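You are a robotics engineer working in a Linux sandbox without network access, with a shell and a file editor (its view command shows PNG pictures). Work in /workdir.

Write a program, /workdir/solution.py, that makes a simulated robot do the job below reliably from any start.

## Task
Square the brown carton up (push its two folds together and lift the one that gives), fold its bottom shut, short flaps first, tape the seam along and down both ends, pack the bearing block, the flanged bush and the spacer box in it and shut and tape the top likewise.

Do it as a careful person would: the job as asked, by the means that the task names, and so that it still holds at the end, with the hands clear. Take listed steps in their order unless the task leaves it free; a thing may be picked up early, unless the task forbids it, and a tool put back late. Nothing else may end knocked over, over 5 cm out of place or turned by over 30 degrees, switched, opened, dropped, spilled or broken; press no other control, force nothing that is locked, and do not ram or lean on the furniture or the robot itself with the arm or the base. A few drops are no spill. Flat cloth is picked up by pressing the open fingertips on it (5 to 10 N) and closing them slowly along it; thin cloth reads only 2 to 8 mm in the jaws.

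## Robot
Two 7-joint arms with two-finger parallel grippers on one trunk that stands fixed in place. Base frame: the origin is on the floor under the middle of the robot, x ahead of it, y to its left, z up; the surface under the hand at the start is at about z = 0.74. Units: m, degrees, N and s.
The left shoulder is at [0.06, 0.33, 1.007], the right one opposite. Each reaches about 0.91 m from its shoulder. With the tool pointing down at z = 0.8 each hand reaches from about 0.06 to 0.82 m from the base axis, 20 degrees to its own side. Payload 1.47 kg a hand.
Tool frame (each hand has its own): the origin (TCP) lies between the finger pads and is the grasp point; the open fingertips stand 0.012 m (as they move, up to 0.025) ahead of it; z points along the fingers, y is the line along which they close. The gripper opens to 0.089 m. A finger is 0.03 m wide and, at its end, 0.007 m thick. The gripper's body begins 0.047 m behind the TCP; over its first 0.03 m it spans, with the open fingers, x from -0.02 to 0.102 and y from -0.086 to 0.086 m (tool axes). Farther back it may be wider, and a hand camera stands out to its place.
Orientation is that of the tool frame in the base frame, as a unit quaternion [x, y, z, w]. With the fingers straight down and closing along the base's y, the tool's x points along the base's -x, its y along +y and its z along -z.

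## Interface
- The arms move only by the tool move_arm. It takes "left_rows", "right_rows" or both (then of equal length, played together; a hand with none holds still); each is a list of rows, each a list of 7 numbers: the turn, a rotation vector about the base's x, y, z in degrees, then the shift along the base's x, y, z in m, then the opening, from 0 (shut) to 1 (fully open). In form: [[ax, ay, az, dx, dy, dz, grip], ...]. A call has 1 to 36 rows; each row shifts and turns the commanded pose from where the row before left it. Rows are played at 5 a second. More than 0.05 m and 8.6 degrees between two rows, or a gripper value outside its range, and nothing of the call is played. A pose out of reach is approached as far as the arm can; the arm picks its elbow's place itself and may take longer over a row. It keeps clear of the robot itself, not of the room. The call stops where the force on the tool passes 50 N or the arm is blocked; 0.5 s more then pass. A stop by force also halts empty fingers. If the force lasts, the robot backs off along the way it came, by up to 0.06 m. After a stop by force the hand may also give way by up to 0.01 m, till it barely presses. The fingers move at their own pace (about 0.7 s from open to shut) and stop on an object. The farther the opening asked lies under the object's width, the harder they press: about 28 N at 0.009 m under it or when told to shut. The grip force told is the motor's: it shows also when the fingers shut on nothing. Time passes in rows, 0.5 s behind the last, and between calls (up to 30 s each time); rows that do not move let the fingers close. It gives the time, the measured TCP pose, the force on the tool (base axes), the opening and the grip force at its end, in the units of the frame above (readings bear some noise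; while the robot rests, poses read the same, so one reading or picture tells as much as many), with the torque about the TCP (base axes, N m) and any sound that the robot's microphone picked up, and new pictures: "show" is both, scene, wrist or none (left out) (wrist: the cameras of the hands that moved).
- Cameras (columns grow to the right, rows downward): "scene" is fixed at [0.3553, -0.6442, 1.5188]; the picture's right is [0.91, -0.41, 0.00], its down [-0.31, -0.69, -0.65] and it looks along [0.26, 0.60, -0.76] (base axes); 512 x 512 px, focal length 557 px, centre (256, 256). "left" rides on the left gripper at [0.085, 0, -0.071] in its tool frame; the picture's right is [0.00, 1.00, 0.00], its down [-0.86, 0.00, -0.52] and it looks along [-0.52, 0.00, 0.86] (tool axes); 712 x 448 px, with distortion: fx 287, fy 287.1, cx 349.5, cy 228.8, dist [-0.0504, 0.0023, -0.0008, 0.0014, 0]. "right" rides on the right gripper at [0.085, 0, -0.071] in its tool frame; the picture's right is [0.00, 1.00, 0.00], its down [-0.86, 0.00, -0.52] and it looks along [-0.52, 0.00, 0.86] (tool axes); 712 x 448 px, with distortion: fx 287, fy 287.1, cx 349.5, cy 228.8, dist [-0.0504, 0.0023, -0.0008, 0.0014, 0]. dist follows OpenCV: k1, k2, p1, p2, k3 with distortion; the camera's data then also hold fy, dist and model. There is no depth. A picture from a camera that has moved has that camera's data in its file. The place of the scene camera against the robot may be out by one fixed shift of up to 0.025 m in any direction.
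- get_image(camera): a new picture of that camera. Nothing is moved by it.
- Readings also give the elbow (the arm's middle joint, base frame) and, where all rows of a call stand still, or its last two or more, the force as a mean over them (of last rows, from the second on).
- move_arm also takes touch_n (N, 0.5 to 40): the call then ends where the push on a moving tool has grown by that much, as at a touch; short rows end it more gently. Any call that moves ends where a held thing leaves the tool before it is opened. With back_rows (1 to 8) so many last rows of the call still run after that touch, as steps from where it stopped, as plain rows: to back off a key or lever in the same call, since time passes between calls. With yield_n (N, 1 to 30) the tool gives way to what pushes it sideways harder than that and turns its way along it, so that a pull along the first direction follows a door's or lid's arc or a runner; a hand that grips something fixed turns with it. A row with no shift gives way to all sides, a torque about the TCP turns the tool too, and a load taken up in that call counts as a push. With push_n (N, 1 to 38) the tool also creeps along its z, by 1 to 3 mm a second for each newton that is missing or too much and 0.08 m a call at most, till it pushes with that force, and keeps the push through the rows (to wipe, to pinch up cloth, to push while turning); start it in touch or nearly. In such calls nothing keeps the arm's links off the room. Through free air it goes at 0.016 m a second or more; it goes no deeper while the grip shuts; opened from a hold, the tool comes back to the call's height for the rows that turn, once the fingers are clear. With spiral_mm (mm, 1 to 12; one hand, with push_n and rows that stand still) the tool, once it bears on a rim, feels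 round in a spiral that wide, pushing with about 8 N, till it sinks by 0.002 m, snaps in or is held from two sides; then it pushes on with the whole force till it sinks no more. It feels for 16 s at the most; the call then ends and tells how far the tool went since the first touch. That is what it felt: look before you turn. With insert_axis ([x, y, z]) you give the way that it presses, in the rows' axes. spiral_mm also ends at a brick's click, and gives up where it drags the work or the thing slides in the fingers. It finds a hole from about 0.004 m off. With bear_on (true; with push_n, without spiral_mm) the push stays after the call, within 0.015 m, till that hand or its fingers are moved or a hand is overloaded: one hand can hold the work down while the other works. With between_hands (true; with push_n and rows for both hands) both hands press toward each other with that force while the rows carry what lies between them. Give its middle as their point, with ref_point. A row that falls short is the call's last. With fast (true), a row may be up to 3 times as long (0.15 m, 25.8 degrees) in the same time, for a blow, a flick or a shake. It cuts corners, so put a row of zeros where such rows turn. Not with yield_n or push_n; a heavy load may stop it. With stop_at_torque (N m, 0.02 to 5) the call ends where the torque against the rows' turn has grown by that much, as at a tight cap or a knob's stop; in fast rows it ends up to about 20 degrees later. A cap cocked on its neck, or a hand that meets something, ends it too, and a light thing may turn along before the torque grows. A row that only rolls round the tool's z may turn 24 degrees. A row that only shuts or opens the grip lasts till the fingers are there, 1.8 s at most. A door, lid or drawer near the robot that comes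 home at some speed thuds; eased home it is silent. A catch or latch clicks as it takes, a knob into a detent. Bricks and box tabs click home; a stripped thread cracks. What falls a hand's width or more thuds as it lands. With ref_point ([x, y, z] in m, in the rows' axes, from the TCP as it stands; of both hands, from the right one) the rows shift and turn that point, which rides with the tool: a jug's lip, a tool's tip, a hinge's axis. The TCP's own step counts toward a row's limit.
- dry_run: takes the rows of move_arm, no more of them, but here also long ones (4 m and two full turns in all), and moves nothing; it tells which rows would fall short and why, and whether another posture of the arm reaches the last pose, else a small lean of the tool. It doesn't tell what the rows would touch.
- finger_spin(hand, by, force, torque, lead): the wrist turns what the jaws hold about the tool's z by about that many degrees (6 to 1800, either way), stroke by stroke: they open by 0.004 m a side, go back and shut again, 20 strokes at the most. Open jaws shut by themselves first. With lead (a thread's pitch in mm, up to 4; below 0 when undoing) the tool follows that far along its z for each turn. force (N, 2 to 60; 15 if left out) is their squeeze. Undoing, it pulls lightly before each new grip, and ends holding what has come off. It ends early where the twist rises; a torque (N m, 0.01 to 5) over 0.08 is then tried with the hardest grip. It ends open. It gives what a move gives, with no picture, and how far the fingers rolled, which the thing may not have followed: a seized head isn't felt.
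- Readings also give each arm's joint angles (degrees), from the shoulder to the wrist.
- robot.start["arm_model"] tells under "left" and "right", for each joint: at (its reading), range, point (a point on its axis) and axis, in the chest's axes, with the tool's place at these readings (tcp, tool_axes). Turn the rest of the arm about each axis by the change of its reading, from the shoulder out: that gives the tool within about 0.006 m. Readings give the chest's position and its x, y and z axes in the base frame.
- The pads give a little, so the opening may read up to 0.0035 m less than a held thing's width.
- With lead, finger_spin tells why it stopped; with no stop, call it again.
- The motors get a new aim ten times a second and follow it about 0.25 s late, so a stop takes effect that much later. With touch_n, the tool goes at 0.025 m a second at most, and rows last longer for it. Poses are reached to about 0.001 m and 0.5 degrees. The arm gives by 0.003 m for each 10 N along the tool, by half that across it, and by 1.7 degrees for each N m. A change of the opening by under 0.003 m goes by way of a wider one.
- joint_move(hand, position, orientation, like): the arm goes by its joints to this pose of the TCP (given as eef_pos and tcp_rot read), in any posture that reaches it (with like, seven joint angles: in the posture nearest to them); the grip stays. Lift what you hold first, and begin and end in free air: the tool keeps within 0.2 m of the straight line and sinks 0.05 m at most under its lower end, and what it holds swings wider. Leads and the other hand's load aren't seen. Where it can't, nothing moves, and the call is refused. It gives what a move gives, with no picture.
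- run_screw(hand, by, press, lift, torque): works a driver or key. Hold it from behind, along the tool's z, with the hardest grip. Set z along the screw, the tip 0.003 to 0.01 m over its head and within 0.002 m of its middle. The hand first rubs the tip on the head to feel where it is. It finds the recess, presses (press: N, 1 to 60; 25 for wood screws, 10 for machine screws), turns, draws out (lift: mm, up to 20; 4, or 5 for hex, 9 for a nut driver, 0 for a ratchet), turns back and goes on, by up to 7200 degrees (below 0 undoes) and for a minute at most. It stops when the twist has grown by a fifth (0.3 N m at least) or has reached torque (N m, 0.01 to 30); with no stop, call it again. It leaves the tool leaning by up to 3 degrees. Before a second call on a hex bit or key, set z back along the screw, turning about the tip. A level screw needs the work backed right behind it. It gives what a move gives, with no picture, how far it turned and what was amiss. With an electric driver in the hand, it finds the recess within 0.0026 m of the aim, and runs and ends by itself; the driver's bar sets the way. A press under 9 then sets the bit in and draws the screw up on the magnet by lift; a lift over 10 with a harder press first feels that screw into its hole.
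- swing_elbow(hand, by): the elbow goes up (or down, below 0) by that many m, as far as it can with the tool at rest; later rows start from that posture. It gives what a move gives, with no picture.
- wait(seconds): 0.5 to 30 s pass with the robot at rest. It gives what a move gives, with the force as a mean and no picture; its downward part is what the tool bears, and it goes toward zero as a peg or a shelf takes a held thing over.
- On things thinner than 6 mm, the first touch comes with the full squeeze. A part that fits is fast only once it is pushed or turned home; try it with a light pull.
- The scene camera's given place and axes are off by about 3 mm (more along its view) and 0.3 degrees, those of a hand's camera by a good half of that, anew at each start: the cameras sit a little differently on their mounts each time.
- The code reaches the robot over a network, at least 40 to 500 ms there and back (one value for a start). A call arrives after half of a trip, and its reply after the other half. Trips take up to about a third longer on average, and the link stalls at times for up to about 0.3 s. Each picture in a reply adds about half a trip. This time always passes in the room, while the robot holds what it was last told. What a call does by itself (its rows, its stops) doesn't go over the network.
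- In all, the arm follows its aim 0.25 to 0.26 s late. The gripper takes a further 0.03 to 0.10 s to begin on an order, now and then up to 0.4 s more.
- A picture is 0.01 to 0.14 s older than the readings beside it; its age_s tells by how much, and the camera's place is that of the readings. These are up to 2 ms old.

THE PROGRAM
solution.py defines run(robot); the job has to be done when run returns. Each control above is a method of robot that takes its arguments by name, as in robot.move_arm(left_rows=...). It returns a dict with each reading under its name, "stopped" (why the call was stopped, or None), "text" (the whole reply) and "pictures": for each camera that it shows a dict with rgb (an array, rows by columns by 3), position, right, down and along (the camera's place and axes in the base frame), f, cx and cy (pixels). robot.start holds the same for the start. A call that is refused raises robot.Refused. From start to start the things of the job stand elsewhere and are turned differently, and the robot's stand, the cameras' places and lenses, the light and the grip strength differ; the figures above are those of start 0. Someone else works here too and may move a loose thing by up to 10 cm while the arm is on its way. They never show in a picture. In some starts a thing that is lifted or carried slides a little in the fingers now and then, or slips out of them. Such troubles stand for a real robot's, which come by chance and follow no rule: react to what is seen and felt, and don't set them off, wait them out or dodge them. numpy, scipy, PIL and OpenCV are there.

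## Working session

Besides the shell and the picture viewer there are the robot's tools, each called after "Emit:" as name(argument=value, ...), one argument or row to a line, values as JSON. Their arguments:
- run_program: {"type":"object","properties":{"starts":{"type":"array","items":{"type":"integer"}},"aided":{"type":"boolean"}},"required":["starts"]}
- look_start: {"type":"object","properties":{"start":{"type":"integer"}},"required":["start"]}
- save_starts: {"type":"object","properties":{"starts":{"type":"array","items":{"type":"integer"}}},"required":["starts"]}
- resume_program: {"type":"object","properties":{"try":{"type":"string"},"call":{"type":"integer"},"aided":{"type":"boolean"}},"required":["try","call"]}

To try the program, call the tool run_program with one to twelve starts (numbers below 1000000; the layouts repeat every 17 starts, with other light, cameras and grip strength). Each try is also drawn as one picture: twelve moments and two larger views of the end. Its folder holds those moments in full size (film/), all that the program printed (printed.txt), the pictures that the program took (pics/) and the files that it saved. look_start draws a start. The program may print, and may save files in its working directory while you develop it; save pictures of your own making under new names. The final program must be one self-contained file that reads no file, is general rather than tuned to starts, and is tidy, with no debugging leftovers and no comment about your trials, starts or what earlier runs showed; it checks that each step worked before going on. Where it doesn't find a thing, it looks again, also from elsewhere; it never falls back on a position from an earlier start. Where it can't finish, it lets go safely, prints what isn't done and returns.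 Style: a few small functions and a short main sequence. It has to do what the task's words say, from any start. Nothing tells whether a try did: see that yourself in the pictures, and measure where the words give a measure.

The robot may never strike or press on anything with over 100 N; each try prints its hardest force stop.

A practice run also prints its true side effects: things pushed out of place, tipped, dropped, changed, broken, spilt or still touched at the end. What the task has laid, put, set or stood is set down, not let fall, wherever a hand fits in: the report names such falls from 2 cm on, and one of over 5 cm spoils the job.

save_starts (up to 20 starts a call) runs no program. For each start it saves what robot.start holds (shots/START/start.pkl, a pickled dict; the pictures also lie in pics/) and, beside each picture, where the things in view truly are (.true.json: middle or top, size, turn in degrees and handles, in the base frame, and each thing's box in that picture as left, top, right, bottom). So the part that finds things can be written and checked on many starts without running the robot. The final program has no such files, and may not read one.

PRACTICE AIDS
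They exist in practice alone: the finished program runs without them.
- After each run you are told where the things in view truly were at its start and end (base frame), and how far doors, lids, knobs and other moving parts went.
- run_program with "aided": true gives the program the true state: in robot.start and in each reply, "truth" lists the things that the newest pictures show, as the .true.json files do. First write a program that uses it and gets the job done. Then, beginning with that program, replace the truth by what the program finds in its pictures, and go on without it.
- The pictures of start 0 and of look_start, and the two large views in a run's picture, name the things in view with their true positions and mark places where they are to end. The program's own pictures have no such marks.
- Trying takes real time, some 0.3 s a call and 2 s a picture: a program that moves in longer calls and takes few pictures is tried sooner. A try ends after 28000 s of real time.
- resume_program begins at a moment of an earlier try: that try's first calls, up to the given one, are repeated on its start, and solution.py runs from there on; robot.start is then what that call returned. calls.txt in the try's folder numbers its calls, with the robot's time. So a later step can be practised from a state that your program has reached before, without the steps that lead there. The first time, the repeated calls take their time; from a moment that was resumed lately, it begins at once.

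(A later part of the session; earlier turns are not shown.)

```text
truly, at the start (base frame, m): brown carton middle [0.629, -0.011, 0.742], turned -94.0 degrees; bearing block middle [0.446, 0.115, 0.753], turned 150.0 degrees; brown carton inside top [0.585, -0.008, 0.818], turned -94.0 degrees; flanged bush middle [0.68, 0.238, 0.755], turned 152.0 degrees; spacer box middle [0.455, 0.238, 0.755], turned 177.0 degrees; brown carton back bottom flap middle [0.53, -0.154, 0.751], turned to 0.0 degrees (shut 90.0, open 0.0); brown carton right bottom flap middle [0.533, -0.18, 0.744], turned to -0.0 degrees (shut 90.0, open 0.0); brown carton front bottom flap middle [0.541, -0.005, 0.742], turned to 0.0 degrees (shut 90.0, open 0.0); brown carton left bottom flap middle [0.546, 0.02, 0.748], turned to 0.0 degrees (shut 90.0, open 0.0); brown carton back wall middle [0.619, -0.16, 0.751], turned to 178.0 degrees (shut 90.0, open 0.0); brown carton right wall middle [0.617, -0.186, 0.744], turned to 2.0 degrees (shut 90.0, open 0.0); brown carton left wall middle [0.631, 0.014, 0.748], turned to 2.0 degrees (shut 90.0, open 0.0); red tape gun middle [0.552, -0.378, 0.769], turned 31.0 degrees; brown carton back top flap middle [0.708, -0.167, 0.751], turned to 0.0 degrees (shut 90.0, open 0.0); brown carton right top flap middle [0.702, -0.191, 0.744], turned to -0.0 degrees (shut 90.0, open 0.0); brown carton front top flap middle [0.718, -0.017, 0.742], turned to 0.0 degrees (shut 90.0, open 0.0)
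truly, at the end (base frame, m): brown carton middle [0.534, -0.032, 0.792], turned 157.0 degrees; brown carton front top flap middle [0.549, 0.003, 0.843], turned to 90.2 degrees (shut 90.0, open 0.0); brown carton back top flap middle [0.577, 0.075, 0.843], turned to 90.2 degrees (shut 90.0, open 0.0); brown carton right top flap middle [0.504, 0.064, 0.839], turned to 89.9 degrees (shut 90.0, open 0.0); brown carton left top flap middle [0.621, 0.014, 0.839], turned to 89.9 degrees (shut 90.0, open 0.0); brown carton back wall middle [0.591, 0.111, 0.792], turned to 90.9 degrees (shut 90.0, open 0.0); brown carton right wall middle [0.469, 0.078, 0.792], turned to 89.1 degrees (shut 90.0, open 0.0); brown carton left wall middle [0.657, 0.0, 0.792], turned to 89.1 degrees (shut 90.0, open 0.0); red tape gun middle [0.551, -0.374, 0.769], turned 31.0 degrees
truly, parts that move: brown carton back bottom flap turns from 90 (shut) to 0 (open) degrees: 0 at the start, -1.5 to 90.3 on the way, 90 at the end; brown carton right bottom flap turns from 90 (shut) to 0 (open) degrees: -0 at the start, -0 to 112.9 on the way, 89.7 at the end; brown carton front bottom flap turns from 90 (shut) to 0 (open) degrees: 0 at the start, -1.5 to 90.3 on the way, 90 at the end; brown carton left bottom flap turns from 90 (shut) to 0 (open) degrees: 0 at the start, 0 to 119.3 on the way, 89.7 at the end; brown carton back wall turns from 90 (shut) to 0 (open) degrees: 178 at the start, 68.4 to 178 on the way, 90.9 at the end; brown carton right wall turns from 90 (shut) to 0 (open) degrees: 2 at the start, 2 to 111.6 on the way, 89.1 at the end; brown carton left wall turns from 90 (shut) to 0 (open) degrees: 2 at the start, 2 to 111.6 on the way, 89.1 at the end; brown carton back top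 flap turns from 90 (shut) to 0 (open) degrees: 0 at the start, -1.3 to 90.3 on the way, 90.2 at the end
DONE call 440 t=959

start 42: the program ran to its end; ended at 914 s after 438 calls; force stops 0; side effects: none; picture: runs/047_start42/film.png
truly, at the start (base frame, m): brown carton middle [0.657, -0.173, 0.742], turned -101.0 degrees; bearing block middle [0.648, 0.031, 0.753], turned 131.0 degrees; brown carton inside top [0.613, -0.164, 0.818], turned -101.0 degrees; flanged bush middle [0.532, 0.018, 0.755], turned -95.0 degrees; spacer box middle [0.601, 0.157, 0.755], turned -90.0 degrees; brown carton back bottom flap middle [0.54, -0.302, 0.751], turned to 0.0 degrees (shut 90.0, open 0.0); brown carton right bottom flap middle [0.539, -0.328, 0.744], turned to -0.0 degrees (shut 90.0, open 0.0); brown carton back wall middle [0.627, -0.32, 0.751], turned to 178.0 degrees (shut 90.0, open 0.0); brown carton back top flap middle [0.714, -0.337, 0.751], turned to 0.0 degrees (shut 90.0, open 0.0); brown carton front bottom flap middle [0.57, -0.155, 0.742], turned to 0.0 degrees (shut 90.0, open 0.0); brown carton left bottom flap middle [0.578, -0.131, 0.748], turned to 0.0 degrees (shut 90.0, open 0.0); brown carton left wall middle [0.662, -0.148, 0.748], turned to 2.0 degrees (shut 90.0, open 0.0); brown carton front top flap middle [0.744, -0.19, 0.742], turned to 0.0 degrees (shut 90.0, open 0.0); brown carton left top flap middle [0.745, -0.165, 0.748], turned to 0.0 degrees (shut 90.0, open 0.0); red tape gun middle [0.646, -0.576, 0.769], turned -11.0 degrees; leaflet middle [0.944, -0.23, 0.873], turned -77.0 degrees
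truly, at the end (base frame, m): brown carton middle [0.532, -0.075, 0.792], turned 157.0 degrees; brown carton front top flap middle [0.547, -0.039, 0.843], turned to 90.2 degrees (shut 90.0, open 0.0); brown carton back top flap middle [0.574, 0.033, 0.843], turned to 90.2 degrees (shut 90.0, open 0.0); brown carton right top flap middle [0.502, 0.022, 0.839], turned to 89.9 degrees (shut 90.0, open 0.0); brown carton left top flap middle [0.619, -0.028, 0.839], turned to 89.9 degrees (shut 90.0, open 0.0); brown carton back wall middle [0.589, 0.068, 0.792], turned to 91.0 degrees (shut 90.0, open 0.0); brown carton right wall middle [0.466, 0.036, 0.792], turned to 89.0 degrees (shut 90.0, open 0.0); brown carton left wall middle [0.655, -0.042, 0.792], turned to 89.0 degrees (shut 90.0, open 0.0)
truly, parts that move: brown carton back bottom flap turns from 90 (shut) to 0 (open) degrees: 0 at the start, -1.5 to 90.3 on the way, 90 at the end; brown carton right bottom flap turns from 90 (shut) to 0 (open) degrees: -0 at the start, -0 to 112.1 on the way, 89.7 at the end; brown carton back wall turns from 90 (shut) to 0 (open) degrees: 178 at the start, 68.1 to 178 on the way, 91 at the end; brown carton back top flap turns from 90 (shut) to 0 (open) degrees: 0 at the start, -0.5 to 90.3 on the way, 90.2 at the end; brown carton front bottom flap turns from 90 (shut) to 0 (open) degrees: 0 at the start, -1.5 to 90.3 on the way, 90 at the end; brown carton left bottom flap turns from 90 (shut) to 0 (open) degrees: 0 at the start, 0 to 117.8 on the way, 89.7 at the end; brown carton left wall turns from 90 (shut) to 0 (open) degrees: 2 at the start, 2 to 111.9 on the way, 89 at the end; brown carton front top flap turns from 90 (shut) to 0 (open) degrees: 0 at the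 start, -1 to 90.3 on the way, 90.2 at the end
DONE call 438 t=914

start 45: the program ran to its end; ended at 907 s after 438 calls; force stops 0; side effects: none; picture: runs/047_start45/film.png
truly, at the start (base frame, m): brown carton middle [0.497, -0.064, 0.742], turned -82.0 degrees; bearing block middle [0.499, 0.13, 0.753], turned -6.0 degrees; brown carton inside top [0.453, -0.07, 0.818], turned -82.0 degrees; flanged bush middle [0.503, 0.289, 0.755], turned -32.0 degrees; spacer box middle [0.687, 0.155, 0.755], turned -45.0 degrees; brown carton left bottom flap middle [0.409, -0.051, 0.748], turned to 0.0 degrees (shut 90.0, open 0.0); brown carton front bottom flap middle [0.409, -0.077, 0.742], turned to 0.0 degrees (shut 90.0, open 0.0); brown carton left wall middle [0.493, -0.039, 0.748], turned to 2.0 degrees (shut 90.0, open 0.0); brown carton back bottom flap middle [0.431, -0.225, 0.751], turned to 0.0 degrees (shut 90.0, open 0.0); brown carton back wall middle [0.519, -0.212, 0.751], turned to 178.0 degrees (shut 90.0, open 0.0); brown carton right bottom flap middle [0.438, -0.249, 0.744], turned to -0.0 degrees (shut 90.0, open 0.0); brown carton right wall middle [0.522, -0.237, 0.744], turned to 2.0 degrees (shut 90.0, open 0.0); brown carton left top flap middle [0.577, -0.027, 0.748], turned to 0.0 degrees (shut 90.0, open 0.0); brown carton front top flap middle [0.585, -0.051, 0.742], turned to 0.0 degrees (shut 90.0, open 0.0); brown carton back top flap middle [0.606, -0.199, 0.751], turned to 0.0 degrees (shut 90.0, open 0.0); brown carton right top flap middle [0.606, -0.225, 0.744], turned to -0.0 degrees (shut 90.0, open 0.0)
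truly, at the end (base frame, m): brown carton middle [0.533, -0.033, 0.792], turned 158.0 degrees; brown carton front top flap middle [0.547, 0.002, 0.843], turned to 90.2 degrees (shut 90.0, open 0.0); brown carton back top flap middle [0.575, 0.075, 0.843], turned to 90.2 degrees (shut 90.0, open 0.0); brown carton right top flap middle [0.502, 0.063, 0.839], turned to 89.9 degrees (shut 90.0, open 0.0); brown carton left top flap middle [0.62, 0.014, 0.839], turned to 89.9 degrees (shut 90.0, open 0.0); brown carton back wall middle [0.589, 0.11, 0.792], turned to 90.8 degrees (shut 90.0, open 0.0); brown carton right wall middle [0.467, 0.077, 0.792], turned to 89.2 degrees (shut 90.0, open 0.0); brown carton left wall middle [0.655, 0.0, 0.792], turned to 89.2 degrees (shut 90.0, open 0.0); red tape gun middle [0.624, -0.364, 0.769], turned 4.0 degrees
truly, parts that move: brown carton left bottom flap turns from 90 (shut) to 0 (open) degrees: 0 at the start, 0 to 117.5 on the way, 89.7 at the end; brown carton front bottom flap turns from 90 (shut) to 0 (open) degrees: 0 at the start, -1.5 to 90.3 on the way, 90 at the end; brown carton left wall turns from 90 (shut) to 0 (open) degrees: 2 at the start, 2 to 111.5 on the way, 89.2 at the end; brown carton back bottom flap turns from 90 (shut) to 0 (open) degrees: 0 at the start, -1.5 to 90.3 on the way, 90 at the end; brown carton back wall turns from 90 (shut) to 0 (open) degrees: 178 at the start, 68.5 to 178 on the way, 90.8 at the end; brown carton right bottom flap turns from 90 (shut) to 0 (open) degrees: -0 at the start, -0 to 113.1 on the way, 89.7 at the end; brown carton right wall turns from 90 (shut) to 0 (open) degrees: 2 at the start, 2 to 111.5 on the way, 89.2 at the end; brown carton left top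 flap turns from 90 (shut) to 0 (open) degrees: 0 at the start, 0 to 112.9 on the way, 89.9 at the end
DONE call 438 t=907

start 50: the program ran to its end; ended at 996 s after 462 calls; force stops 0; side effects: none; picture: runs/047_start50/film.png
truly, at the start (base frame, m): brown carton middle [0.63, -0.145, 0.742], turned -90.0 degrees; bearing block middle [0.454, 0.109, 0.753], turned -87.0 degrees; brown carton inside top [0.585, -0.145, 0.818], turned -90.0 degrees; flanged bush middle [0.553, 0.025, 0.755], turned 26.0 degrees; spacer box middle [0.768, 0.0, 0.755], turned 84.0 degrees; brown carton back bottom flap middle [0.541, -0.295, 0.751], turned to 0.0 degrees (shut 90.0, open 0.0); brown carton front bottom flap middle [0.541, -0.145, 0.742], turned to 0.0 degrees (shut 90.0, open 0.0); brown carton left bottom flap middle [0.545, -0.12, 0.748], turned to 0.0 degrees (shut 90.0, open 0.0); brown carton right bottom flap middle [0.545, -0.32, 0.744], turned to -0.0 degrees (shut 90.0, open 0.0); brown carton back wall middle [0.63, -0.295, 0.751], turned to 178.0 degrees (shut 90.0, open 0.0); brown carton left wall middle [0.63, -0.12, 0.748], turned to 2.0 degrees (shut 90.0, open 0.0); brown carton right wall middle [0.63, -0.32, 0.744], turned to 2.0 degrees (shut 90.0, open 0.0)
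truly, at the end (base frame, m): brown carton middle [0.533, -0.078, 0.792], turned 158.0 degrees; brown carton front top flap middle [0.547, -0.043, 0.843], turned to 90.2 degrees (shut 90.0, open 0.0); brown carton back top flap middle [0.574, 0.029, 0.843], turned to 90.2 degrees (shut 90.0, open 0.0); brown carton right top flap middle [0.502, 0.018, 0.839], turned to 89.9 degrees (shut 90.0, open 0.0); brown carton left top flap middle [0.619, -0.031, 0.839], turned to 89.9 degrees (shut 90.0, open 0.0); brown carton back wall middle [0.589, 0.065, 0.792], turned to 90.8 degrees (shut 90.0, open 0.0); brown carton right wall middle [0.466, 0.032, 0.792], turned to 89.2 degrees (shut 90.0, open 0.0); brown carton left wall middle [0.655, -0.045, 0.792], turned to 89.2 degrees (shut 90.0, open 0.0)
truly, parts that move: brown carton back bottom flap turns from 90 (shut) to 0 (open) degrees: 0 at the start, -1.5 to 90.3 on the way, 90 at the end; brown carton front bottom flap turns from 90 (shut) to 0 (open) degrees: 0 at the start, -1.5 to 90.3 on the way, 90 at the end; brown carton left bottom flap turns from 90 (shut) to 0 (open) degrees: 0 at the start, 0 to 116.6 on the way, 89.7 at the end; brown carton right bottom flap turns from 90 (shut) to 0 (open) degrees: -0 at the start, -0 to 112.6 on the way, 89.7 at the end; brown carton back wall turns from 90 (shut) to 0 (open) degrees: 178 at the start, 69 to 178 on the way, 90.8 at the end; brown carton left wall turns from 90 (shut) to 0 (open) degrees: 2 at the start, 2 to 111 on the way, 89.2 at the end; brown carton right wall turns from 90 (shut) to 0 (open) degrees: 2 at the start, 2 to 111 on the way, 89.2 at the end; brown carton back top flap turns from 90 (shut) to 0 (open) degrees: 0 at the start,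 -0.6 to 90.3 on the way, 90.2 at the end
TROUBLE 60 bring the carton to the work place Trouble('the carton did not follow the hand') ['drag_flat:571', 'check_placed:496']
DONE call 462 t=995

start 37: the program ran to its end; ended at 1024 s after 436 calls; force stops 0; side effects: none; picture: runs/047_start37/film.png
truly, at the start (base frame, m): brown carton middle [0.641, -0.12, 0.742], turned -125.0 degrees; bearing block middle [0.702, 0.086, 0.753], turned 69.0 degrees; brown carton inside top [0.604, -0.095, 0.818], turned -125.0 degrees; flanged bush middle [0.546, 0.191, 0.755], turned 48.0 degrees; spacer box middle [0.595, 0.103, 0.755], turned -146.0 degrees; brown carton back wall middle [0.555, -0.243, 0.751], turned to 178.0 degrees (shut 90.0, open 0.0); brown carton back top flap middle [0.627, -0.294, 0.751], turned to 0.0 degrees (shut 90.0, open 0.0); brown carton back bottom flap middle [0.482, -0.192, 0.751], turned to 0.0 degrees (shut 90.0, open 0.0); brown carton right bottom flap middle [0.471, -0.215, 0.744], turned to -0.0 degrees (shut 90.0, open 0.0); brown carton front top flap middle [0.714, -0.172, 0.742], turned to 0.0 degrees (shut 90.0, open 0.0); brown carton left wall middle [0.655, -0.1, 0.748], turned to 2.0 degrees (shut 90.0, open 0.0); brown carton left top flap middle [0.725, -0.149, 0.748], turned to 0.0 degrees (shut 90.0, open 0.0); brown carton front bottom flap middle [0.568, -0.069, 0.742], turned to 0.0 degrees (shut 90.0, open 0.0); brown carton left bottom flap middle [0.586, -0.051, 0.748], turned to 0.0 degrees (shut 90.0, open 0.0); red tape gun middle [0.716, -0.53, 0.769], turned -8.0 degrees
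truly, at the end (base frame, m): brown carton middle [0.535, -0.072, 0.792], turned 158.0 degrees; brown carton front top flap middle [0.549, -0.037, 0.843], turned to 90.2 degrees (shut 90.0, open 0.0); brown carton back top flap middle [0.576, 0.036, 0.843], turned to 90.2 degrees (shut 90.0, open 0.0); brown carton right top flap middle [0.504, 0.023, 0.839], turned to 89.9 degrees (shut 90.0, open 0.0); brown carton left top flap middle [0.622, -0.025, 0.839], turned to 89.9 degrees (shut 90.0, open 0.0); brown carton back wall middle [0.59, 0.071, 0.792], turned to 90.9 degrees (shut 90.0, open 0.0); brown carton right wall middle [0.468, 0.037, 0.792], turned to 89.1 degrees (shut 90.0, open 0.0); brown carton left wall middle [0.657, -0.039, 0.792], turned to 89.1 degrees (shut 90.0, open 0.0)
truly, parts that move: brown carton back wall turns from 90 (shut) to 0 (open) degrees: 178 at the start, 69 to 178 on the way, 90.9 at the end; brown carton back top flap turns from 90 (shut) to 0 (open) degrees: 0 at the start, -0.5 to 90.3 on the way, 90.2 at the end; brown carton back bottom flap turns from 90 (shut) to 0 (open) degrees: 0 at the start, -1.5 to 90.3 on the way, 90 at the end; brown carton right bottom flap turns from 90 (shut) to 0 (open) degrees: -0 at the start, -0 to 111.4 on the way, 89.7 at the end; brown carton front top flap turns from 90 (shut) to 0 (open) degrees: 0 at the start, -1 to 90.3 on the way, 90.2 at the end; brown carton left wall turns from 90 (shut) to 0 (open) degrees: 2 at the start, 2 to 111 on the way, 89.1 at the end; brown carton left top flap turns from 90 (shut) to 0 (open) degrees: 0 at the start, 0 to 112 on the way, 89.9 at the end; brown carton front bottom flap turns from 90 (shut) to 0 (open) degrees: 0 at the start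, -1.5 to 90.3 on the way, 90 at the end
DONE call 436 t=1022

start 38: the program ran to its end; ended at 1056 s after 491 calls; force stops 0; side effects: none; picture: runs/047_start38/film.png
truly, at the start (base frame, m): brown carton middle [0.528, -0.012, 0.742], turned -100.0 degrees; bearing block middle [0.496, 0.188, 0.753], turned 91.0 degrees; brown carton inside top [0.484, -0.004, 0.818], turned -100.0 degrees; flanged bush middle [0.418, 0.225, 0.755], turned -29.0 degrees; spacer box middle [0.661, 0.093, 0.755], turned -24.0 degrees; brown carton back bottom flap middle [0.413, -0.143, 0.751], turned to 0.0 degrees (shut 90.0, open 0.0); brown carton right bottom flap middle [0.413, -0.169, 0.744], turned to -0.0 degrees (shut 90.0, open 0.0); brown carton back wall middle [0.501, -0.159, 0.751], turned to 178.0 degrees (shut 90.0, open 0.0); brown carton right wall middle [0.496, -0.184, 0.744], turned to 2.0 degrees (shut 90.0, open 0.0); brown carton left bottom flap middle [0.449, 0.028, 0.748], turned to 0.0 degrees (shut 90.0, open 0.0); brown carton front bottom flap middle [0.441, 0.004, 0.742], turned to 0.0 degrees (shut 90.0, open 0.0); brown carton back top flap middle [0.588, -0.175, 0.751], turned to 0.0 degrees (shut 90.0, open 0.0); brown carton right top flap middle [0.58, -0.199, 0.744], turned to -0.0 degrees (shut 90.0, open 0.0); brown carton left wall middle [0.532, 0.013, 0.748], turned to 2.0 degrees (shut 90.0, open 0.0); brown carton front top flap middle [0.615, -0.028, 0.742], turned to 0.0 degrees (shut 90.0, open 0.0); brown carton left top flap middle [0.616, -0.003, 0.748], turned to 0.0 degrees (shut 90.0, open 0.0)
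truly, at the end (base frame, m): brown carton middle [0.531, -0.072, 0.792], turned 158.0 degrees; brown carton front top flap middle [0.546, -0.036, 0.843], turned to 90.3 degrees (shut 90.0, open 0.0); brown carton back top flap middle [0.573, 0.036, 0.843], turned to 90.3 degrees (shut 90.0, open 0.0); brown carton right top flap middle [0.5, 0.024, 0.839], turned to 90.0 degrees (shut 90.0, open 0.0); brown carton left top flap middle [0.618, -0.025, 0.839], turned to 90.0 degrees (shut 90.0, open 0.0); brown carton back wall middle [0.587, 0.071, 0.792], turned to 90.9 degrees (shut 90.0, open 0.0); brown carton right wall middle [0.465, 0.038, 0.792], turned to 89.1 degrees (shut 90.0, open 0.0); brown carton left wall middle [0.654, -0.039, 0.792], turned to 89.1 degrees (shut 90.0, open 0.0)
truly, parts that move: brown carton back bottom flap turns from 90 (shut) to 0 (open) degrees: 0 at the start, -1.5 to 90.3 on the way, 90 at the end; brown carton right bottom flap turns from 90 (shut) to 0 (open) degrees: -0 at the start, -0 to 111.8 on the way, 89.7 at the end; brown carton back wall turns from 90 (shut) to 0 (open) degrees: 178 at the start, 68.1 to 178 on the way, 90.9 at the end; brown carton right wall turns from 90 (shut) to 0 (open) degrees: 2 at the start, 2 to 111.9 on the way, 89.1 at the end; brown carton left bottom flap turns from 90 (shut) to 0 (open) degrees: 0 at the start, 0 to 116.8 on the way, 89.7 at the end; brown carton front bottom flap turns from 90 (shut) to 0 (open) degrees: 0 at the start, -1.5 to 90.3 on the way, 90 at the end; brown carton back top flap turns from 90 (shut) to 0 (open) degrees: 0 at the start, -0.6 to 90.3 on the way, 90.3 at the end; brown carton right top flap turns from 90 (shut) to 0 (open) degrees: -0 at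 the start, -0 to 111.8 on the way, 90 at the end
TROUBLE 39 make room Trouble('a thing slipped out of the fingers') ['make_room:557', 'park:548']
TROUBLE 301 pack the bearing block Trouble('something is in the way') ['pack:874', 'need:36']
TROUBLE 327 pack the bearing block Trouble('a thing slipped out of the fingers') ['pack:873', 'go:193']
DONE call 491 t=1056
```

```bash
cd /workdir; awk '/^S14/,0' runs/047_start32/log.txt | grep -v "see_carton\|get_i\|let_go\|wait" | sed 's/J=\[[^]]*\]//g' | cut -c1-210
```

```text
S14 pack the flanged bush call 276 t=620
277 t=625 move_ pack:869/pick:505 |l p=[0.447,0.36,0.886] e=[0,0,1],0 F=[-0.3,0.4,1.2] w=88.7/0.2 
278 t=626 move_ pick:506/locate:463 |l p=[0.447,0.36,0.886] e=[0,-1,1],0 F=[-0.1,0.3,-0.1] w=88.7/0.0 
  see 279 flanged bush true (0.448,0.360,0.0) vis (0.449,0.361,0.0) (0.033, 0.033) [0.6,0.9,0.0] [0.55, 0.21]
280 t=628 move_ pick:508/take:209 |l p=[0.446,0.362,0.824] e=[0,1,-1],0 F=[0.9,-0.2,-0.5] w=59.1/0.0 
281 t=631 move_ pick:508/take:210 |l p=[0.446,0.362,0.775] e=[0,1,0],0 F=[0.7,0.2,0.0] w=59.1/0.0 
282 t=633 move_ pick:508/take:211 |l p=[0.446,0.362,0.776] e=[0,1,0],0 F=[0.2,-0.2,0.1] w=34.1/22.0 
283 t=635 move_ pack:873 |l p=[0.447,0.361,0.823] e=[0,0,0],0 F=[-0.3,-0.1,-0.3] w=0.0/17.6  STOP row 9 (left hand): the held thing left the tool; the comman STOP
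TROUBLE 284 pack the flanged bush Trouble('a thing slipped out of the fingers') ['pack:873', 'go:193']
  carton 294 (0, 0, 0, 0): score 0.35 off plan [0.0,0.0,0.2] err [3.0,-1.3,-0.3] ((-0.0017), (0.0)) walls 89 89 91 bot 90 90 90 90 top 0 1 0 1
295 t=655 move_ pack:869/pick:505 |l p=[0.446,0.36,0.885] e=[0,-1,0],0 F=[0.8,0.0,-0.2] w=88.6/0.1 
296 t=656 move_ pick:506/locate:463 |l p=[0.446,0.36,0.885] e=[0,-1,0],0 F=[0.0,-0.1,0.1] w=88.6/0.0 
  see 297 flanged bush true (0.447,0.361,0.0) vis (0.448,0.362,0.0) (0.033, 0.033) [0.6,0.6,0.0] [0.55, 0.2]
298 t=658 move_ pick:508/take:209 |l p=[0.444,0.359,0.825] e=[-1,-3,0],0 F=[-0.6,0.3,0.5] w=58.9/0.1 
299 t=661 move_ pick:508/take:210 |l p=[0.445,0.361,0.775] e=[0,-1,0],0 F=[-0.1,0.1,0.3] w=58.9/0.1 
300 t=663 move_ pick:508/take:211 |l p=[0.445,0.36,0.775] e=[0,-1,0],0 F=[0.1,-0.1,0.2] w=33.4/21.4 
301 t=665 move_ pack:873 |l p=[0.445,0.36,0.82] e=[0,0,0],0 F=[0.6,-0.1,-0.6] w=0.2/17.8  STOP row 7 (left hand): the held thing left the tool; the comman STOP
TROUBLE 302 pack the flanged bush Trouble('a thing slipped out of the fingers') ['pack:873', 'go:193']
  carton 312 (0, 0, 0, 0): score 0.36 off plan [-0.0,-1.0,-0.2] err [3.0,-2.3,-0.5] ((-0.0017), (0.0)) walls 89 89 91 bot 90 90 90 90 top 0 1 0 1
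313 t=684 move_ pack:869/pick:505 |l p=[0.445,0.361,0.884] e=[1,-1,-1],0 F=[0.4,0.1,0.3] w=88.6/0.1 
314 t=686 move_ pick:506/locate:463 |l p=[0.445,0.361,0.884] e=[1,-1,-2],0 F=[-0.2,0.0,-0.1] w=88.6/0.0 
  see 315 flanged bush true (0.447,0.360,0.0) vis (0.448,0.360,0.0) (0.033, 0.033) [0.8,-0.0,0.0] [0.55, 0.21]
316 t=688 move_ pick:508/take:209 |l p=[0.444,0.36,0.823] e=[-1,0,-2],0 F=[0.1,-0.2,0.2] w=59.0/0.1 
317 t=690 move_ pick:508/take:210 |l p=[0.444,0.36,0.775] e=[0,1,0],0 F=[0.1,0.0,-0.5] w=59.0/0.0 
318 t=692 move_ pick:508/take:211 |l p=[0.444,0.36,0.775] e=[0,0,0],0 F=[-0.1,0.2,0.1] w=33.3/22.2 
319 t=700 move_ pack:873 |l p=[0.487,0.02,0.989] e=[0,0,0],0 F=[-0.1,-0.5,-0.6] w=0.0/16.1  heard thud STOP row 33 (left hand): the held thing left the tool; the comma SOUND STOP
TROUBLE 320 pack the flanged bush Trouble('a thing slipped out of the fingers') ['pack:873', 'go:193']
  carton 330 (0, 0, 0, 0): score 0.35 off plan [0.0,1.0,-0.2] err [3.0,-1.3,-0.6] ((-0.0017), (0.0)) walls 89 89 91 bot 90 90 90 90 top 0 1 0 1
331 t=720 move_ pack:869/pick:505 |l p=[0.446,0.36,0.886] e=[2,0,0],0 F=[0.9,-1.4,-0.4] w=88.9/0.0 
332 t=721 move_ pick:506/locate:463 |l p=[0.446,0.36,0.886] e=[2,0,0],0 F=[-0.2,0.3,-0.4] w=88.9/0.1 
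  see 333 flanged bush true (0.472,0.134,0.0) vis (0.473,0.136,0.0) (0.033, 0.033) [0.7,2.0,0.0] [0.45, 0.32]
TROUBLE 333 pack the flanged bush Trouble('the flanged bush has strayed') ['pack:869', 'pick:507']
  carton 343 (0, 0, 0, 0): score 0.35 off plan [0.0,-0.0,0.1] err [3.0,-1.3,-0.5] ((-0.0017), (0.0)) walls 89 89 91 bot 90 90 90 90 top 0 1 0 1
344 t=740 move_ pack:866/swivel:645 |r p=[0.416,0.004,0.969] e=[-1,2,0],0 F=[0.4,0.4,1.6] w=35.5/0.1 
345 t=743 move_ pack:866/swivel:646 |r p=[0.416,0.004,0.909] e=[0,2,-1],0 F=[-0.1,1.0,0.0] w=35.5/0.1 
346 t=745 move_ pack:866/swivel:647 |r p=[0.416,0.003,0.909] e=[0,1,-1],0 F=[-0.1,0.1,-0.2] w=3.6/18.9 
347 t=749 move_ pack:866/swivel:648 |r p=[0.414,-0.12,0.909] e=[1,0,-1],0 F=[0.0,-0.5,-0.3] w=3.6/20.0 
348 t=750 move_ pack:866/swivel:649 |r p=[0.414,-0.12,0.909] e=[1,0,-1],0 F=[0.2,-0.2,-0.0] w=26.8/0.1 
349 t=752 move_ pack:866/swivel:650 |r p=[0.414,-0.12,0.979] e=[1,1,0],0 F=[-0.3,-0.8,1.2] w=26.8/0.1 
  carton 355 (0, 0, 0, 0): score 0.32 off plan [3.0,-2.0,-0.6] err [2.8,-1.5,-0.6] ((-0.0017), (0.0)) walls 89 89 91 bot 90 90 90 90 top 0 1 0 1
356 t=764 move_ park:537/pick:505 |l p=[0.473,0.136,0.883] e=[0,0,0],0 F=[0.6,-0.3,0.4] w=88.9/0.0 
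357 t=765 move_ pick:506/locate:463 |l p=[0.473,0.136,0.884] e=[1,1,1],0 F=[-0.1,-0.0,-0.3] w=88.9/0.0 
  see 358 flanged bush true (0.472,0.134,0.0) vis (0.473,0.134,0.0) (0.033, 0.033) [1.3,0.2,0.0] [0.56, 0.31]
359 t=767 move_ pick:508/take:209 |l p=[0.475,0.134,0.823] e=[2,0,0],0 F=[-0.1,0.0,0.5] w=59.1/0.1 
360 t=770 move_ pick:508/take:210 |l p=[0.473,0.134,0.772] e=[0,0,-1],0 F=[0.1,-0.5,-0.1] w=59.1/0.1 
361 t=772 move_ pick:508/take:211 |l p=[0.473,0.134,0.772] e=[0,0,-1],0 F=[0.0,-0.0,0.2] w=33.5/22.0 
362 t=775 move_ pack:867/park:548 |l p=[0.451,0.359,0.813] e=[1,-1,0],0 F=[0.1,-0.3,-1.4] w=33.5/21.8 
363 t=776 move_ park:549/set_down:221 |l p=[0.451,0.359,0.803] e=[1,-1,0],0 F=[1.0,0.4,-0.9] w=33.5/21.7 
364 t=778 move_ park:549/set_down:222 |l p=[0.45,0.36,0.771] e=[0,0,0],0 F=[-0.6,1.2,-0.1] w=33.5/22.0  STOP row 11 (left hand): the force on the tool changed by as muc
366 t=781 move_ park:549/set_down:222 |r p=[0.445,-0.211,1.109] e=[0,0,0],0 F=[-0.8,0.3,-0.4] w=88.8/0.1 
367 t=782 move_ park:549/set_down:225 |l p=[0.45,0.36,0.771] e=[0,0,0],0 F=[0.3,-0.2,-0.0] w=50.4/0.0 
368 t=784 move_ pack:867/park:551 |l p=[0.451,0.359,0.885] e=[1,-1,2],0 F=[-0.2,-0.3,-0.3] w=50.4/0.1 
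369 t=788 move_ pack:868/swivel:645 |r p=[0.416,-0.121,0.969] e=[0,0,-1],0 F=[-0.5,-0.2,-0.1] w=35.1/0.1 
370 t=791 move_ pack:868/swivel:646 |r p=[0.416,-0.122,0.908] e=[0,-1,-1],0 F=[0.3,0.7,1.1] w=35.1/0.0 
371 t=792 move_ pack:868/swivel:647 |r p=[0.416,-0.122,0.908] e=[0,-1,-1],0 F=[-0.2,0.2,-0.0] w=3.5/19.5 
372 t=797 move_ pack:868/swivel:648 |r p=[0.412,-0.0,0.909] e=[-1,0,-1],0 F=[-1.3,-0.8,-0.4] w=3.5/19.4 
373 t=798 move_ pack:868/swivel:649 |r p=[0.412,-0.001,0.909] e=[-1,-1,-1],0 F=[0.2,-0.2,-0.5] w=26.6/0.1 
374 t=799 move_ pack:868/swivel:650 |r p=[0.411,-0.001,0.977] e=[-2,-1,-2],0 F=[0.1,-0.2,0.2] w=26.6/0.0 
  carton 380 (0, 0, 0, 0): score 0.36 off plan [2.0,-1.0,-0.2] err [3.1,-1.9,-0.4] ((-0.0016), (0.1)) walls 89 89 91 bot 90 90 90 ? top 0 1 -0 1
381 t=811 move_ pack:869/pick:505 |l p=[0.447,0.358,0.886] e=[0,-2,0],0 F=[-0.5,0.1,0.5] w=88.8/0.1 
382 t=812 move_ pick:506/locate:463 |l p=[0.447,0.358,0.886] e=[0,-2,0],0 F=[-0.3,0.4,0.1] w=88.8/0.0 
  see 383 flanged bush true (0.449,0.359,0.0) vis (0.450,0.360,0.0) (0.033, 0.033) [1.2,1.0,0.0] [0.55, 0.19]
384 t=814 move_ pick:508/take:209 |l p=[0.448,0.359,0.824] e=[0,-1,-1],0 F=[-0.2,-0.9,-0.6] w=58.7/0.0 
385 t=817 move_ pick:508/take:210 |l p=[0.448,0.358,0.774] e=[1,-2,-1],0 F=[0.4,0.1,0.6] w=58.7/0.0 
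386 t=819 move_ pick:508/take:211 |l p=[0.448,0.358,0.774] e=[1,-2,-1],0 F=[-0.2,0.4,0.2] w=33.8/21.9 
387 t=822 move_ pack:873 |l p=[0.448,0.359,0.825] e=[0,0,0],0 F=[0.3,0.1,0.0] w=0.1/18.2  STOP row 10 (left hand): the held thing left the tool; the comma STOP
TROUBLE 388 pack the flanged bush Trouble('a thing slipped out of the fingers') ['pack:873', 'go:193']
GAVE UP 14 pack the flanged bush a thing slipped out of the fingers
```

```bash
cd /workdir && awk '/^S15/,/^S17/' runs/047_start34/log.txt | grep -v "see_carton\|get_i\|wait\|swivel\|take:209\|locate" | sed 's/J=\[[^]]*\]//g' | cut -c1-190 | head -90
```

```text
S15 pack the bearing block call 280 t=577
281 t=583 move_ pack:869/pick:505 |l p=[0.64,0.356,0.885] e=[-2,0,-2],0 F=[0.3,0.3,-0.4] w=88.4/0.0 
  see 283 bearing block true (0.640,0.360,-59.0) vis (0.642,0.361,-59.7) (0.04, 0.07) [0.3,2.1,-0.7] [0.64, 0.22]
285 t=588 move_ pick:508/take:210 |l p=[0.644,0.357,0.776] e=[0,0,0],0 F=[-0.7,-0.2,0.0] w=66.2/0.1 
286 t=589 move_ pick:508/take:211 |l p=[0.644,0.356,0.776] e=[0,0,0],0 F=[0.2,0.1,0.0] w=0.2/20.1 
287 t=591 move_ pick:508/take:215 |l p=[0.644,0.356,0.776] e=[0,0,0],0 F=[-0.1,-0.2,-0.0] w=66.0/0.1 
288 t=592 move_ pick:508/take:216 |l p=[0.643,0.355,0.887] e=[-1,-1,1],0 F=[-0.1,0.2,0.0] w=66.0/0.1 
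289 t=594 move_ pack:869/pick:510 |l p=[0.645,0.355,0.997] e=[3,-1,0],0 F=[-0.2,-0.6,0.4] w=66.0/0.1 
290 t=596 move_ pack:869/pick:505 |l p=[0.647,0.357,0.887] e=[2,0,1],0 F=[-0.2,-0.3,0.1] w=88.9/0.0 
  see 292 bearing block true (0.646,0.292,-49.0) vis None None n/a [0.35, 0.28]
  see 295 bearing block true (0.646,0.292,-49.0) vis (0.647,0.296,-49.0) (0.04, 0.07) [-2.6,3.0,0.0] [0.52, 0.42]
TROUBLE 295 pack the bearing block Trouble('the bearing block has strayed') ['pack:869', 'pick:507']
296 t=604 move_ let_go:911 |r p=[0.515,-0.21,1.108] e=[0,0,0],0 F=[-0.1,0.0,-0.1] w=88.9/0.1 
297 t=605 move_ let_go:912 |r p=[0.515,-0.21,1.157] e=[0,0,-1],0 F=[0.2,0.7,0.2] w=88.9/0.1 
298 t=606 move_ let_go:911 |l p=[0.477,0.251,1.093] e=[-1,1,1],0 F=[0.2,0.0,0.1] w=88.9/0.1 
299 t=607 move_ let_go:912 |l p=[0.477,0.25,1.143] e=[-1,0,1],0 F=[0.3,0.0,0.8] w=88.9/0.1 
  carton 305 (0, 0, 0, 0): score 0.35 off plan [0.0,0.0,-0.2] err [1.5,2.0,-0.6] ((-0.0017), (0.0)) walls 89 89 91 bot 90 90 90 90 top 0 0 -0 1
  carton 317 (0, 0, 0, 0): score 0.32 off plan [-1.0,-2.0,1.3] err [-0.8,1.0,1.1] ((-0.0017), (0.0)) walls 89 89 91 bot 90 90 90 90 top 0 0 -0 1
318 t=639 move_ park:537/pick:505 |l p=[0.647,0.296,0.884] e=[1,0,1],0 F=[-0.7,-0.6,0.5] w=88.9/0.2 
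  see 320 bearing block true (0.646,0.292,-49.0) vis (0.648,0.293,-48.6) (0.04, 0.07) [0.4,1.9,0.4] [0.61, 0.28]
322 t=644 move_ pick:508/take:210 |l p=[0.65,0.293,0.773] e=[2,0,0],0 F=[0.3,0.4,0.5] w=66.1/0.1 
323 t=645 move_ pick:508/take:211 |l p=[0.65,0.294,0.773] e=[2,1,0],0 F=[-0.1,0.2,0.2] w=40.0/25.4 
324 t=647 move_ pack:867/park:548 |l p=[0.642,0.36,0.812] e=[2,0,-1],0 F=[-0.2,0.2,-2.1] w=40.0/25.2 
325 t=647 move_ park:549/set_down:221 |l p=[0.642,0.36,0.802] e=[1,0,-1],0 F=[0.5,-0.2,-1.2] w=40.0/24.5 
326 t=650 move_ park:549/set_down:222 |l p=[0.641,0.36,0.772] e=[0,0,0],0 F=[-0.6,0.6,-0.2] w=40.0/25.0  STOP row 10 (left hand): the force on the tool changed by as muc
328 t=652 move_ park:549/set_down:222 |r p=[0.515,-0.21,1.108] e=[0,0,0],0 F=[0.2,0.2,-0.7] w=88.7/0.1 
329 t=653 move_ park:549/set_down:225 |l p=[0.64,0.361,0.773] e=[-1,0,0],0 F=[0.2,-0.2,0.0] w=49.5/0.0 
330 t=654 move_ pack:867/park:551 |l p=[0.64,0.36,0.883] e=[0,0,0],0 F=[-0.7,-1.1,-0.3] w=49.5/0.1 
  carton 342 (0, 0, 0, 0): score 0.36 off plan [2.0,5.0,-0.2] err [2.0,2.5,-0.6] ((-0.0017), (0.0)) walls 89 89 91 bot 90 90 90 90 top 0 0 -0 1
343 t=680 move_ pack:869/pick:505 |l p=[0.643,0.356,0.886] e=[0,0,-1],0 F=[-1.1,-0.9,-0.2] w=88.8/0.1 
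  see 345 bearing block true (0.640,0.361,-48.0) vis (0.641,0.362,-48.6) (0.04, 0.07) [0.1,1.9,-0.6] [0.64, 0.22]
347 t=685 move_ pick:508/take:210 |l p=[0.645,0.359,0.775] e=[0,0,-1],0 F=[-0.6,-0.1,-0.4] w=65.6/0.1 
348 t=686 move_ pick:508/take:211 |l p=[0.644,0.358,0.775] e=[0,0,-1],0 F=[0.6,-0.0,0.2] w=40.2/24.7 
349 t=693 move_ pack:873 |l p=[0.626,0.27,0.989] e=[-1,-1,2],0 F=[0.0,-0.3,-0.9] w=40.2/25.4 
350 t=696 move_ pack:873 |l p=[0.56,-0.049,0.992] e=[-2,-1,0],0 F=[-1.0,0.6,-1.7] w=40.2/24.9 
351 t=703 move_ pack:874 |l p=[0.559,-0.049,0.822] e=[-3,-1,0],0 F=[0.1,0.2,-1.2] w=40.2/24.9 
352 t=704 move_ pack:875/set_down:221 |l p=[0.559,-0.049,0.823] e=[-3,-1,0],0 F=[-0.3,0.2,-1.7] w=40.2/25.1 
353 t=707 move_ pack:875/set_down:222 |l p=[0.562,-0.05,0.785] e=[0,0,0],0 F=[-0.7,0.2,-0.5] w=40.2/25.0  STOP row 12 (left hand): the force on the tool changed by as muc
355 t=709 move_ pack:875/set_down:222 |r p=[0.515,-0.21,1.109] e=[0,0,0],0 F=[-0.1,-0.8,-0.4] w=88.8/0.0 
356 t=710 move_ pack:875/set_down:225 |l p=[0.561,-0.05,0.785] e=[0,0,0],0 F=[0.0,-0.0,0.2] w=49.7/0.0 
357 t=712 move_ pack:877 |l p=[0.561,-0.05,0.982] e=[-1,-1,0],0 F=[-0.2,-0.2,0.0] w=49.7/0.1 
358 t=714 move_ pack:878 |l p=[0.561,-0.05,0.983] e=[-1,-2,1],0 F=[0.1,-0.1,-0.0] w=49.7/0.0 
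  see 359 bearing block true (0.561,-0.055,90.0) vis (0.558,-0.056,-90.5) (0.04, 0.07) [-0.8,2.6,-0.5] [0.55, 0.27]
  carton 365 (0, 0, 0, 0): score 0.35 off plan [0.0,0.0,-0.2] err [2.0,2.5,-0.7] ((-0.0017), (0.0)) walls 89 89 91 bot 90 90 90 90 top 0 0 -0 0
S16 pack the spacer box call 365 t=720
366 t=727 move_ pack:869/pick:505 |l p=[0.5,0.356,0.886] e=[0,0,0],0 F=[1.0,-1.0,0.8] w=88.8/0.2 
  see 368 spacer box true (0.500,0.359,-81.0) vis (0.502,0.359,-80.8) (0.045, 0.07) [0.2,1.7,0.2] [0.57, 0.2]
370 t=731 move_ pick:508/take:210 |l p=[0.504,0.355,0.776] e=[2,0,-1],0 F=[-0.1,0.6,-0.4] w=70.8/0.1 
371 t=733 move_ pick:508/take:211 |l p=[0.504,0.354,0.776] e=[1,0,-1],0 F=[0.0,0.1,0.0] w=44.5/24.7 
372 t=738 move_ pack:873 |l p=[0.561,0.061,0.992] e=[-2,3,-1],0 F=[-0.1,-0.3,-0.4] w=44.5/24.7 
373 t=741 move_ pack:874 |l p=[0.561,0.061,0.95] e=[0,0,0],0 F=[-0.5,0.2,-0.5] w=44.5/24.8  STOP row 2 (left hand): the force on the tool changed by as much
375 t=743 move_ pack:874 |r p=[0.515,-0.21,1.108] e=[0,0,0],0 F=[0.2,0.0,0.4] w=88.8/0.1 
TROUBLE 375 pack the spacer box Trouble('something is in the way') ['pack:874', 'need:36']
376 t=743 move_ let_go:911 |r p=[0.515,-0.21,1.108] e=[0,0,0],0 F=[-0.2,0.1,0.1] w=88.8/0.1 
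377 t=744 move_ let_go:912 |r p=[0.515,-0.212,1.159] e=[0,-2,1],0 F=[-0.1,-1.2,0.7] w=88.8/0.1 
378 t=745 move_ let_go:911 |l p=[0.561,0.061,0.951] e=[0,0,0],0 F=[-0.0,-0.2,0.2] w=44.5/24.8 
379 t=747 move_ let_go:912 |l p=[0.561,0.06,1.097] e=[0,-1,-3],0 F=[0.2,-0.7,-1.1] w=44.5/24.8 
380 t=750 move_ let_go:915 |l p=[0.507,0.354,1.076] e=[4,-1,-1],0 F=[0.8,-1.2,-0.6] w=44.5/24.6 
381 t=752 joint let_go:916 |l p=[0.503,0.354,1.076] e=[0,0,0],0 F=[0.4,-0.6,-0.6] w=44.5/24.2 
382 t=754 move_ let_go:917/set_down:221 |l p=[0.502,0.354,0.837] e=[-1,-1,1],0 F=[0.0,-0.3,-1.4] w=44.5/24.5 
383 t=758 move_ let_go:917/set_down:222 |l p=[0.503,0.355,0.776] e=[0,0,0],0 F=[0.5,0.2,0.4] w=44.5/24.8  STOP row 17 (left hand): the force on the tool changed by as muc
385 t=760 move_ let_go:917/set_down:222 |r p=[0.515,-0.21,1.159] e=[0,0,0],0 F=[0.4,1.2,0.5] w=88.8/0.1 
386 t=761 move_ let_go:917/set_down:225 |l p=[0.503,0.355,0.776] e=[0,0,0],0 F=[0.1,0.0,-0.0] w=50.5/0.0 
387 t=762 move_ let_go:918 |l p=[0.503,0.353,0.975] e=[1,-2,-1],0 F=[0.2,-0.6,-0.2] w=50.5/0.2 
  carton 393 (0, 0, 0, 0): score 0.34 off plan [0.0,0.0,0.2] err [2.0,2.5,-0.5] ((-0.0017), (0.0)) walls 89 89 91 bot 90 90 90 90 top 0 0 -0 0
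394 t=776 move_ pack:869/pick:505 |l p=[0.503,0.353,0.886] e=[1,-2,0],0 F=[0.7,-0.3,0.3] w=88.8/0.0 
  see 396 spacer box true (0.502,0.361,-81.0) vis (0.504,0.361,-81.2) (0.045, 0.07) [0.2,1.6,-0.2] [0.6, 0.19]
398 t=781 move_ pick:508/take:210 |l p=[0.505,0.357,0.775] e=[0,1,-1],0 F=[0.3,0.1,0.7] w=70.5/0.1 
399 t=783 move_ pick:508/take:211 |l p=[0.504,0.357,0.775] e=[0,1,-1],0 F=[0.1,-0.1,0.2] w=44.6/25.1 
400 t=788 move_ pack:873 |l p=[0.562,0.057,0.991] e=[0,0,0],0 F=[-0.2,0.7,0.0] w=0.3/18.2  heard thud STOP row 21 (left hand): the held thing left the tool; the comma SOUND STOP
TROUBLE 401 pack the spacer box Trouble('a thing slipped out of the fingers') ['pack:873', 'go:193']
402 t=790 move_ let_go:911 |r p=[0.515,-0.21,1.108] e=[0,0,0],0 F=[0.0,0.0,0.0] w=88.8/0.0 
403 t=791 move_ let_go:912 |r p=[0.515,-0.21,1.158] e=[0,0,0],0 F=[-0.1,0.3,-0.5] w=88.8/0.0 
404 t=792 move_ let_go:911 |l p=[0.562,0.057,0.991] e=[0,0,0],0 F=[-0.4,0.2,-0.1] w=26.9/0.1 
405 t=794 move_ let_go:912 |l p=[0.562,0.058,1.101] e=[0,1,1],0 F=[-0.5,-0.2,-0.3] w=26.9/0.0 
  carton 411 (0, 0, 0, 0): score 0.34 off plan [-0.0,-1.0,-0.2] err [2.0,1.5,-0.6] ((-0.0017), (0.0)) walls 89 89 91 bot 90 90 90 90 top 0 0 -0 0
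412 t=807 move_ pack:869/pick:505 |l p=[0.505,0.356,0.886] e=[0,0,-1],0 F=[0.5,-0.3,1.2] w=88.6/0.1 
  see 414 spacer box true (0.546,0.147,-90.0) vis None None n/a []
  see 417 spacer box true (0.546,0.147,-90.0) vis (0.546,0.149,90.1) (0.045, 0.07) [-1.9,0.1,0.1] [0.54, 0.36, 0.24]
TROUBLE 417 pack the spacer box Trouble('the spacer box has strayed') ['pack:869', 'pick:507']
418 t=814 move_ let_go:911 |r p=[0.515,-0.21,1.109] e=[0,0,1],0 F=[-0.3,0.2,-0.0] w=88.8/0.2 
419 t=816 move_ let_go:912 |r p=[0.516,-0.211,1.158] e=[1,0,-1],0 F=[0.1,-0.4,0.1] w=88.8/0.1 
420 t=816 move_ let_go:911 |l p=[0.477,0.25,1.092] e=[-1,0,0],0 F=[-0.3,-0.1,0.1] w=88.6/0.1 
421 t=818 move_ let_go:912 |l p=[0.477,0.25,1.141] e=[-1,0,0],0 F=[0.5,-0.9,0.2] w=88.6/0.2 
  carton 427 (0, 0, 0, 0): score 0.34 off plan [0.0,1.0,0.2] err [2.0,2.5,-0.4] ((-0.0017), (0.0)) walls 89 89 91 bot 90 90 90 90 top 0 0 -0 0
  carton 439 (0, 0, 0, 0): score 0.31 off plan [-1.0,-2.0,1.3] err [-1.0,1.5,0.7] ((-0.0017), (0.0)) walls 89 89 91 bot 90 90 90 90 top 0 0 -0 0
440 t=851 move_ park:537/pick:505 |l p=[0.547,0.148,0.881] e=[1,-1,-2],0 F=[0.0,0.6,0.4] w=88.6/0.1 
  see 442 spacer box true (0.546,0.147,-90.0) vis (0.548,0.147,-90.6) (0.045, 0.07) [0.5,1.9,-0.6] [0.53, 0.27]
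444 t=856 move_ pick:508/take:210 |l p=[0.548,0.146,0.774] e=[0,0,1],0 F=[-0.2,-1.2,-0.8] w=70.9/0.0 
445 t=857 move_ pick:508/take:211 |l p=[0.548,0.146,0.774] e=[0,0,1],0 F=[-0.4,0.2,0.2] w=44.7/24.7 
```

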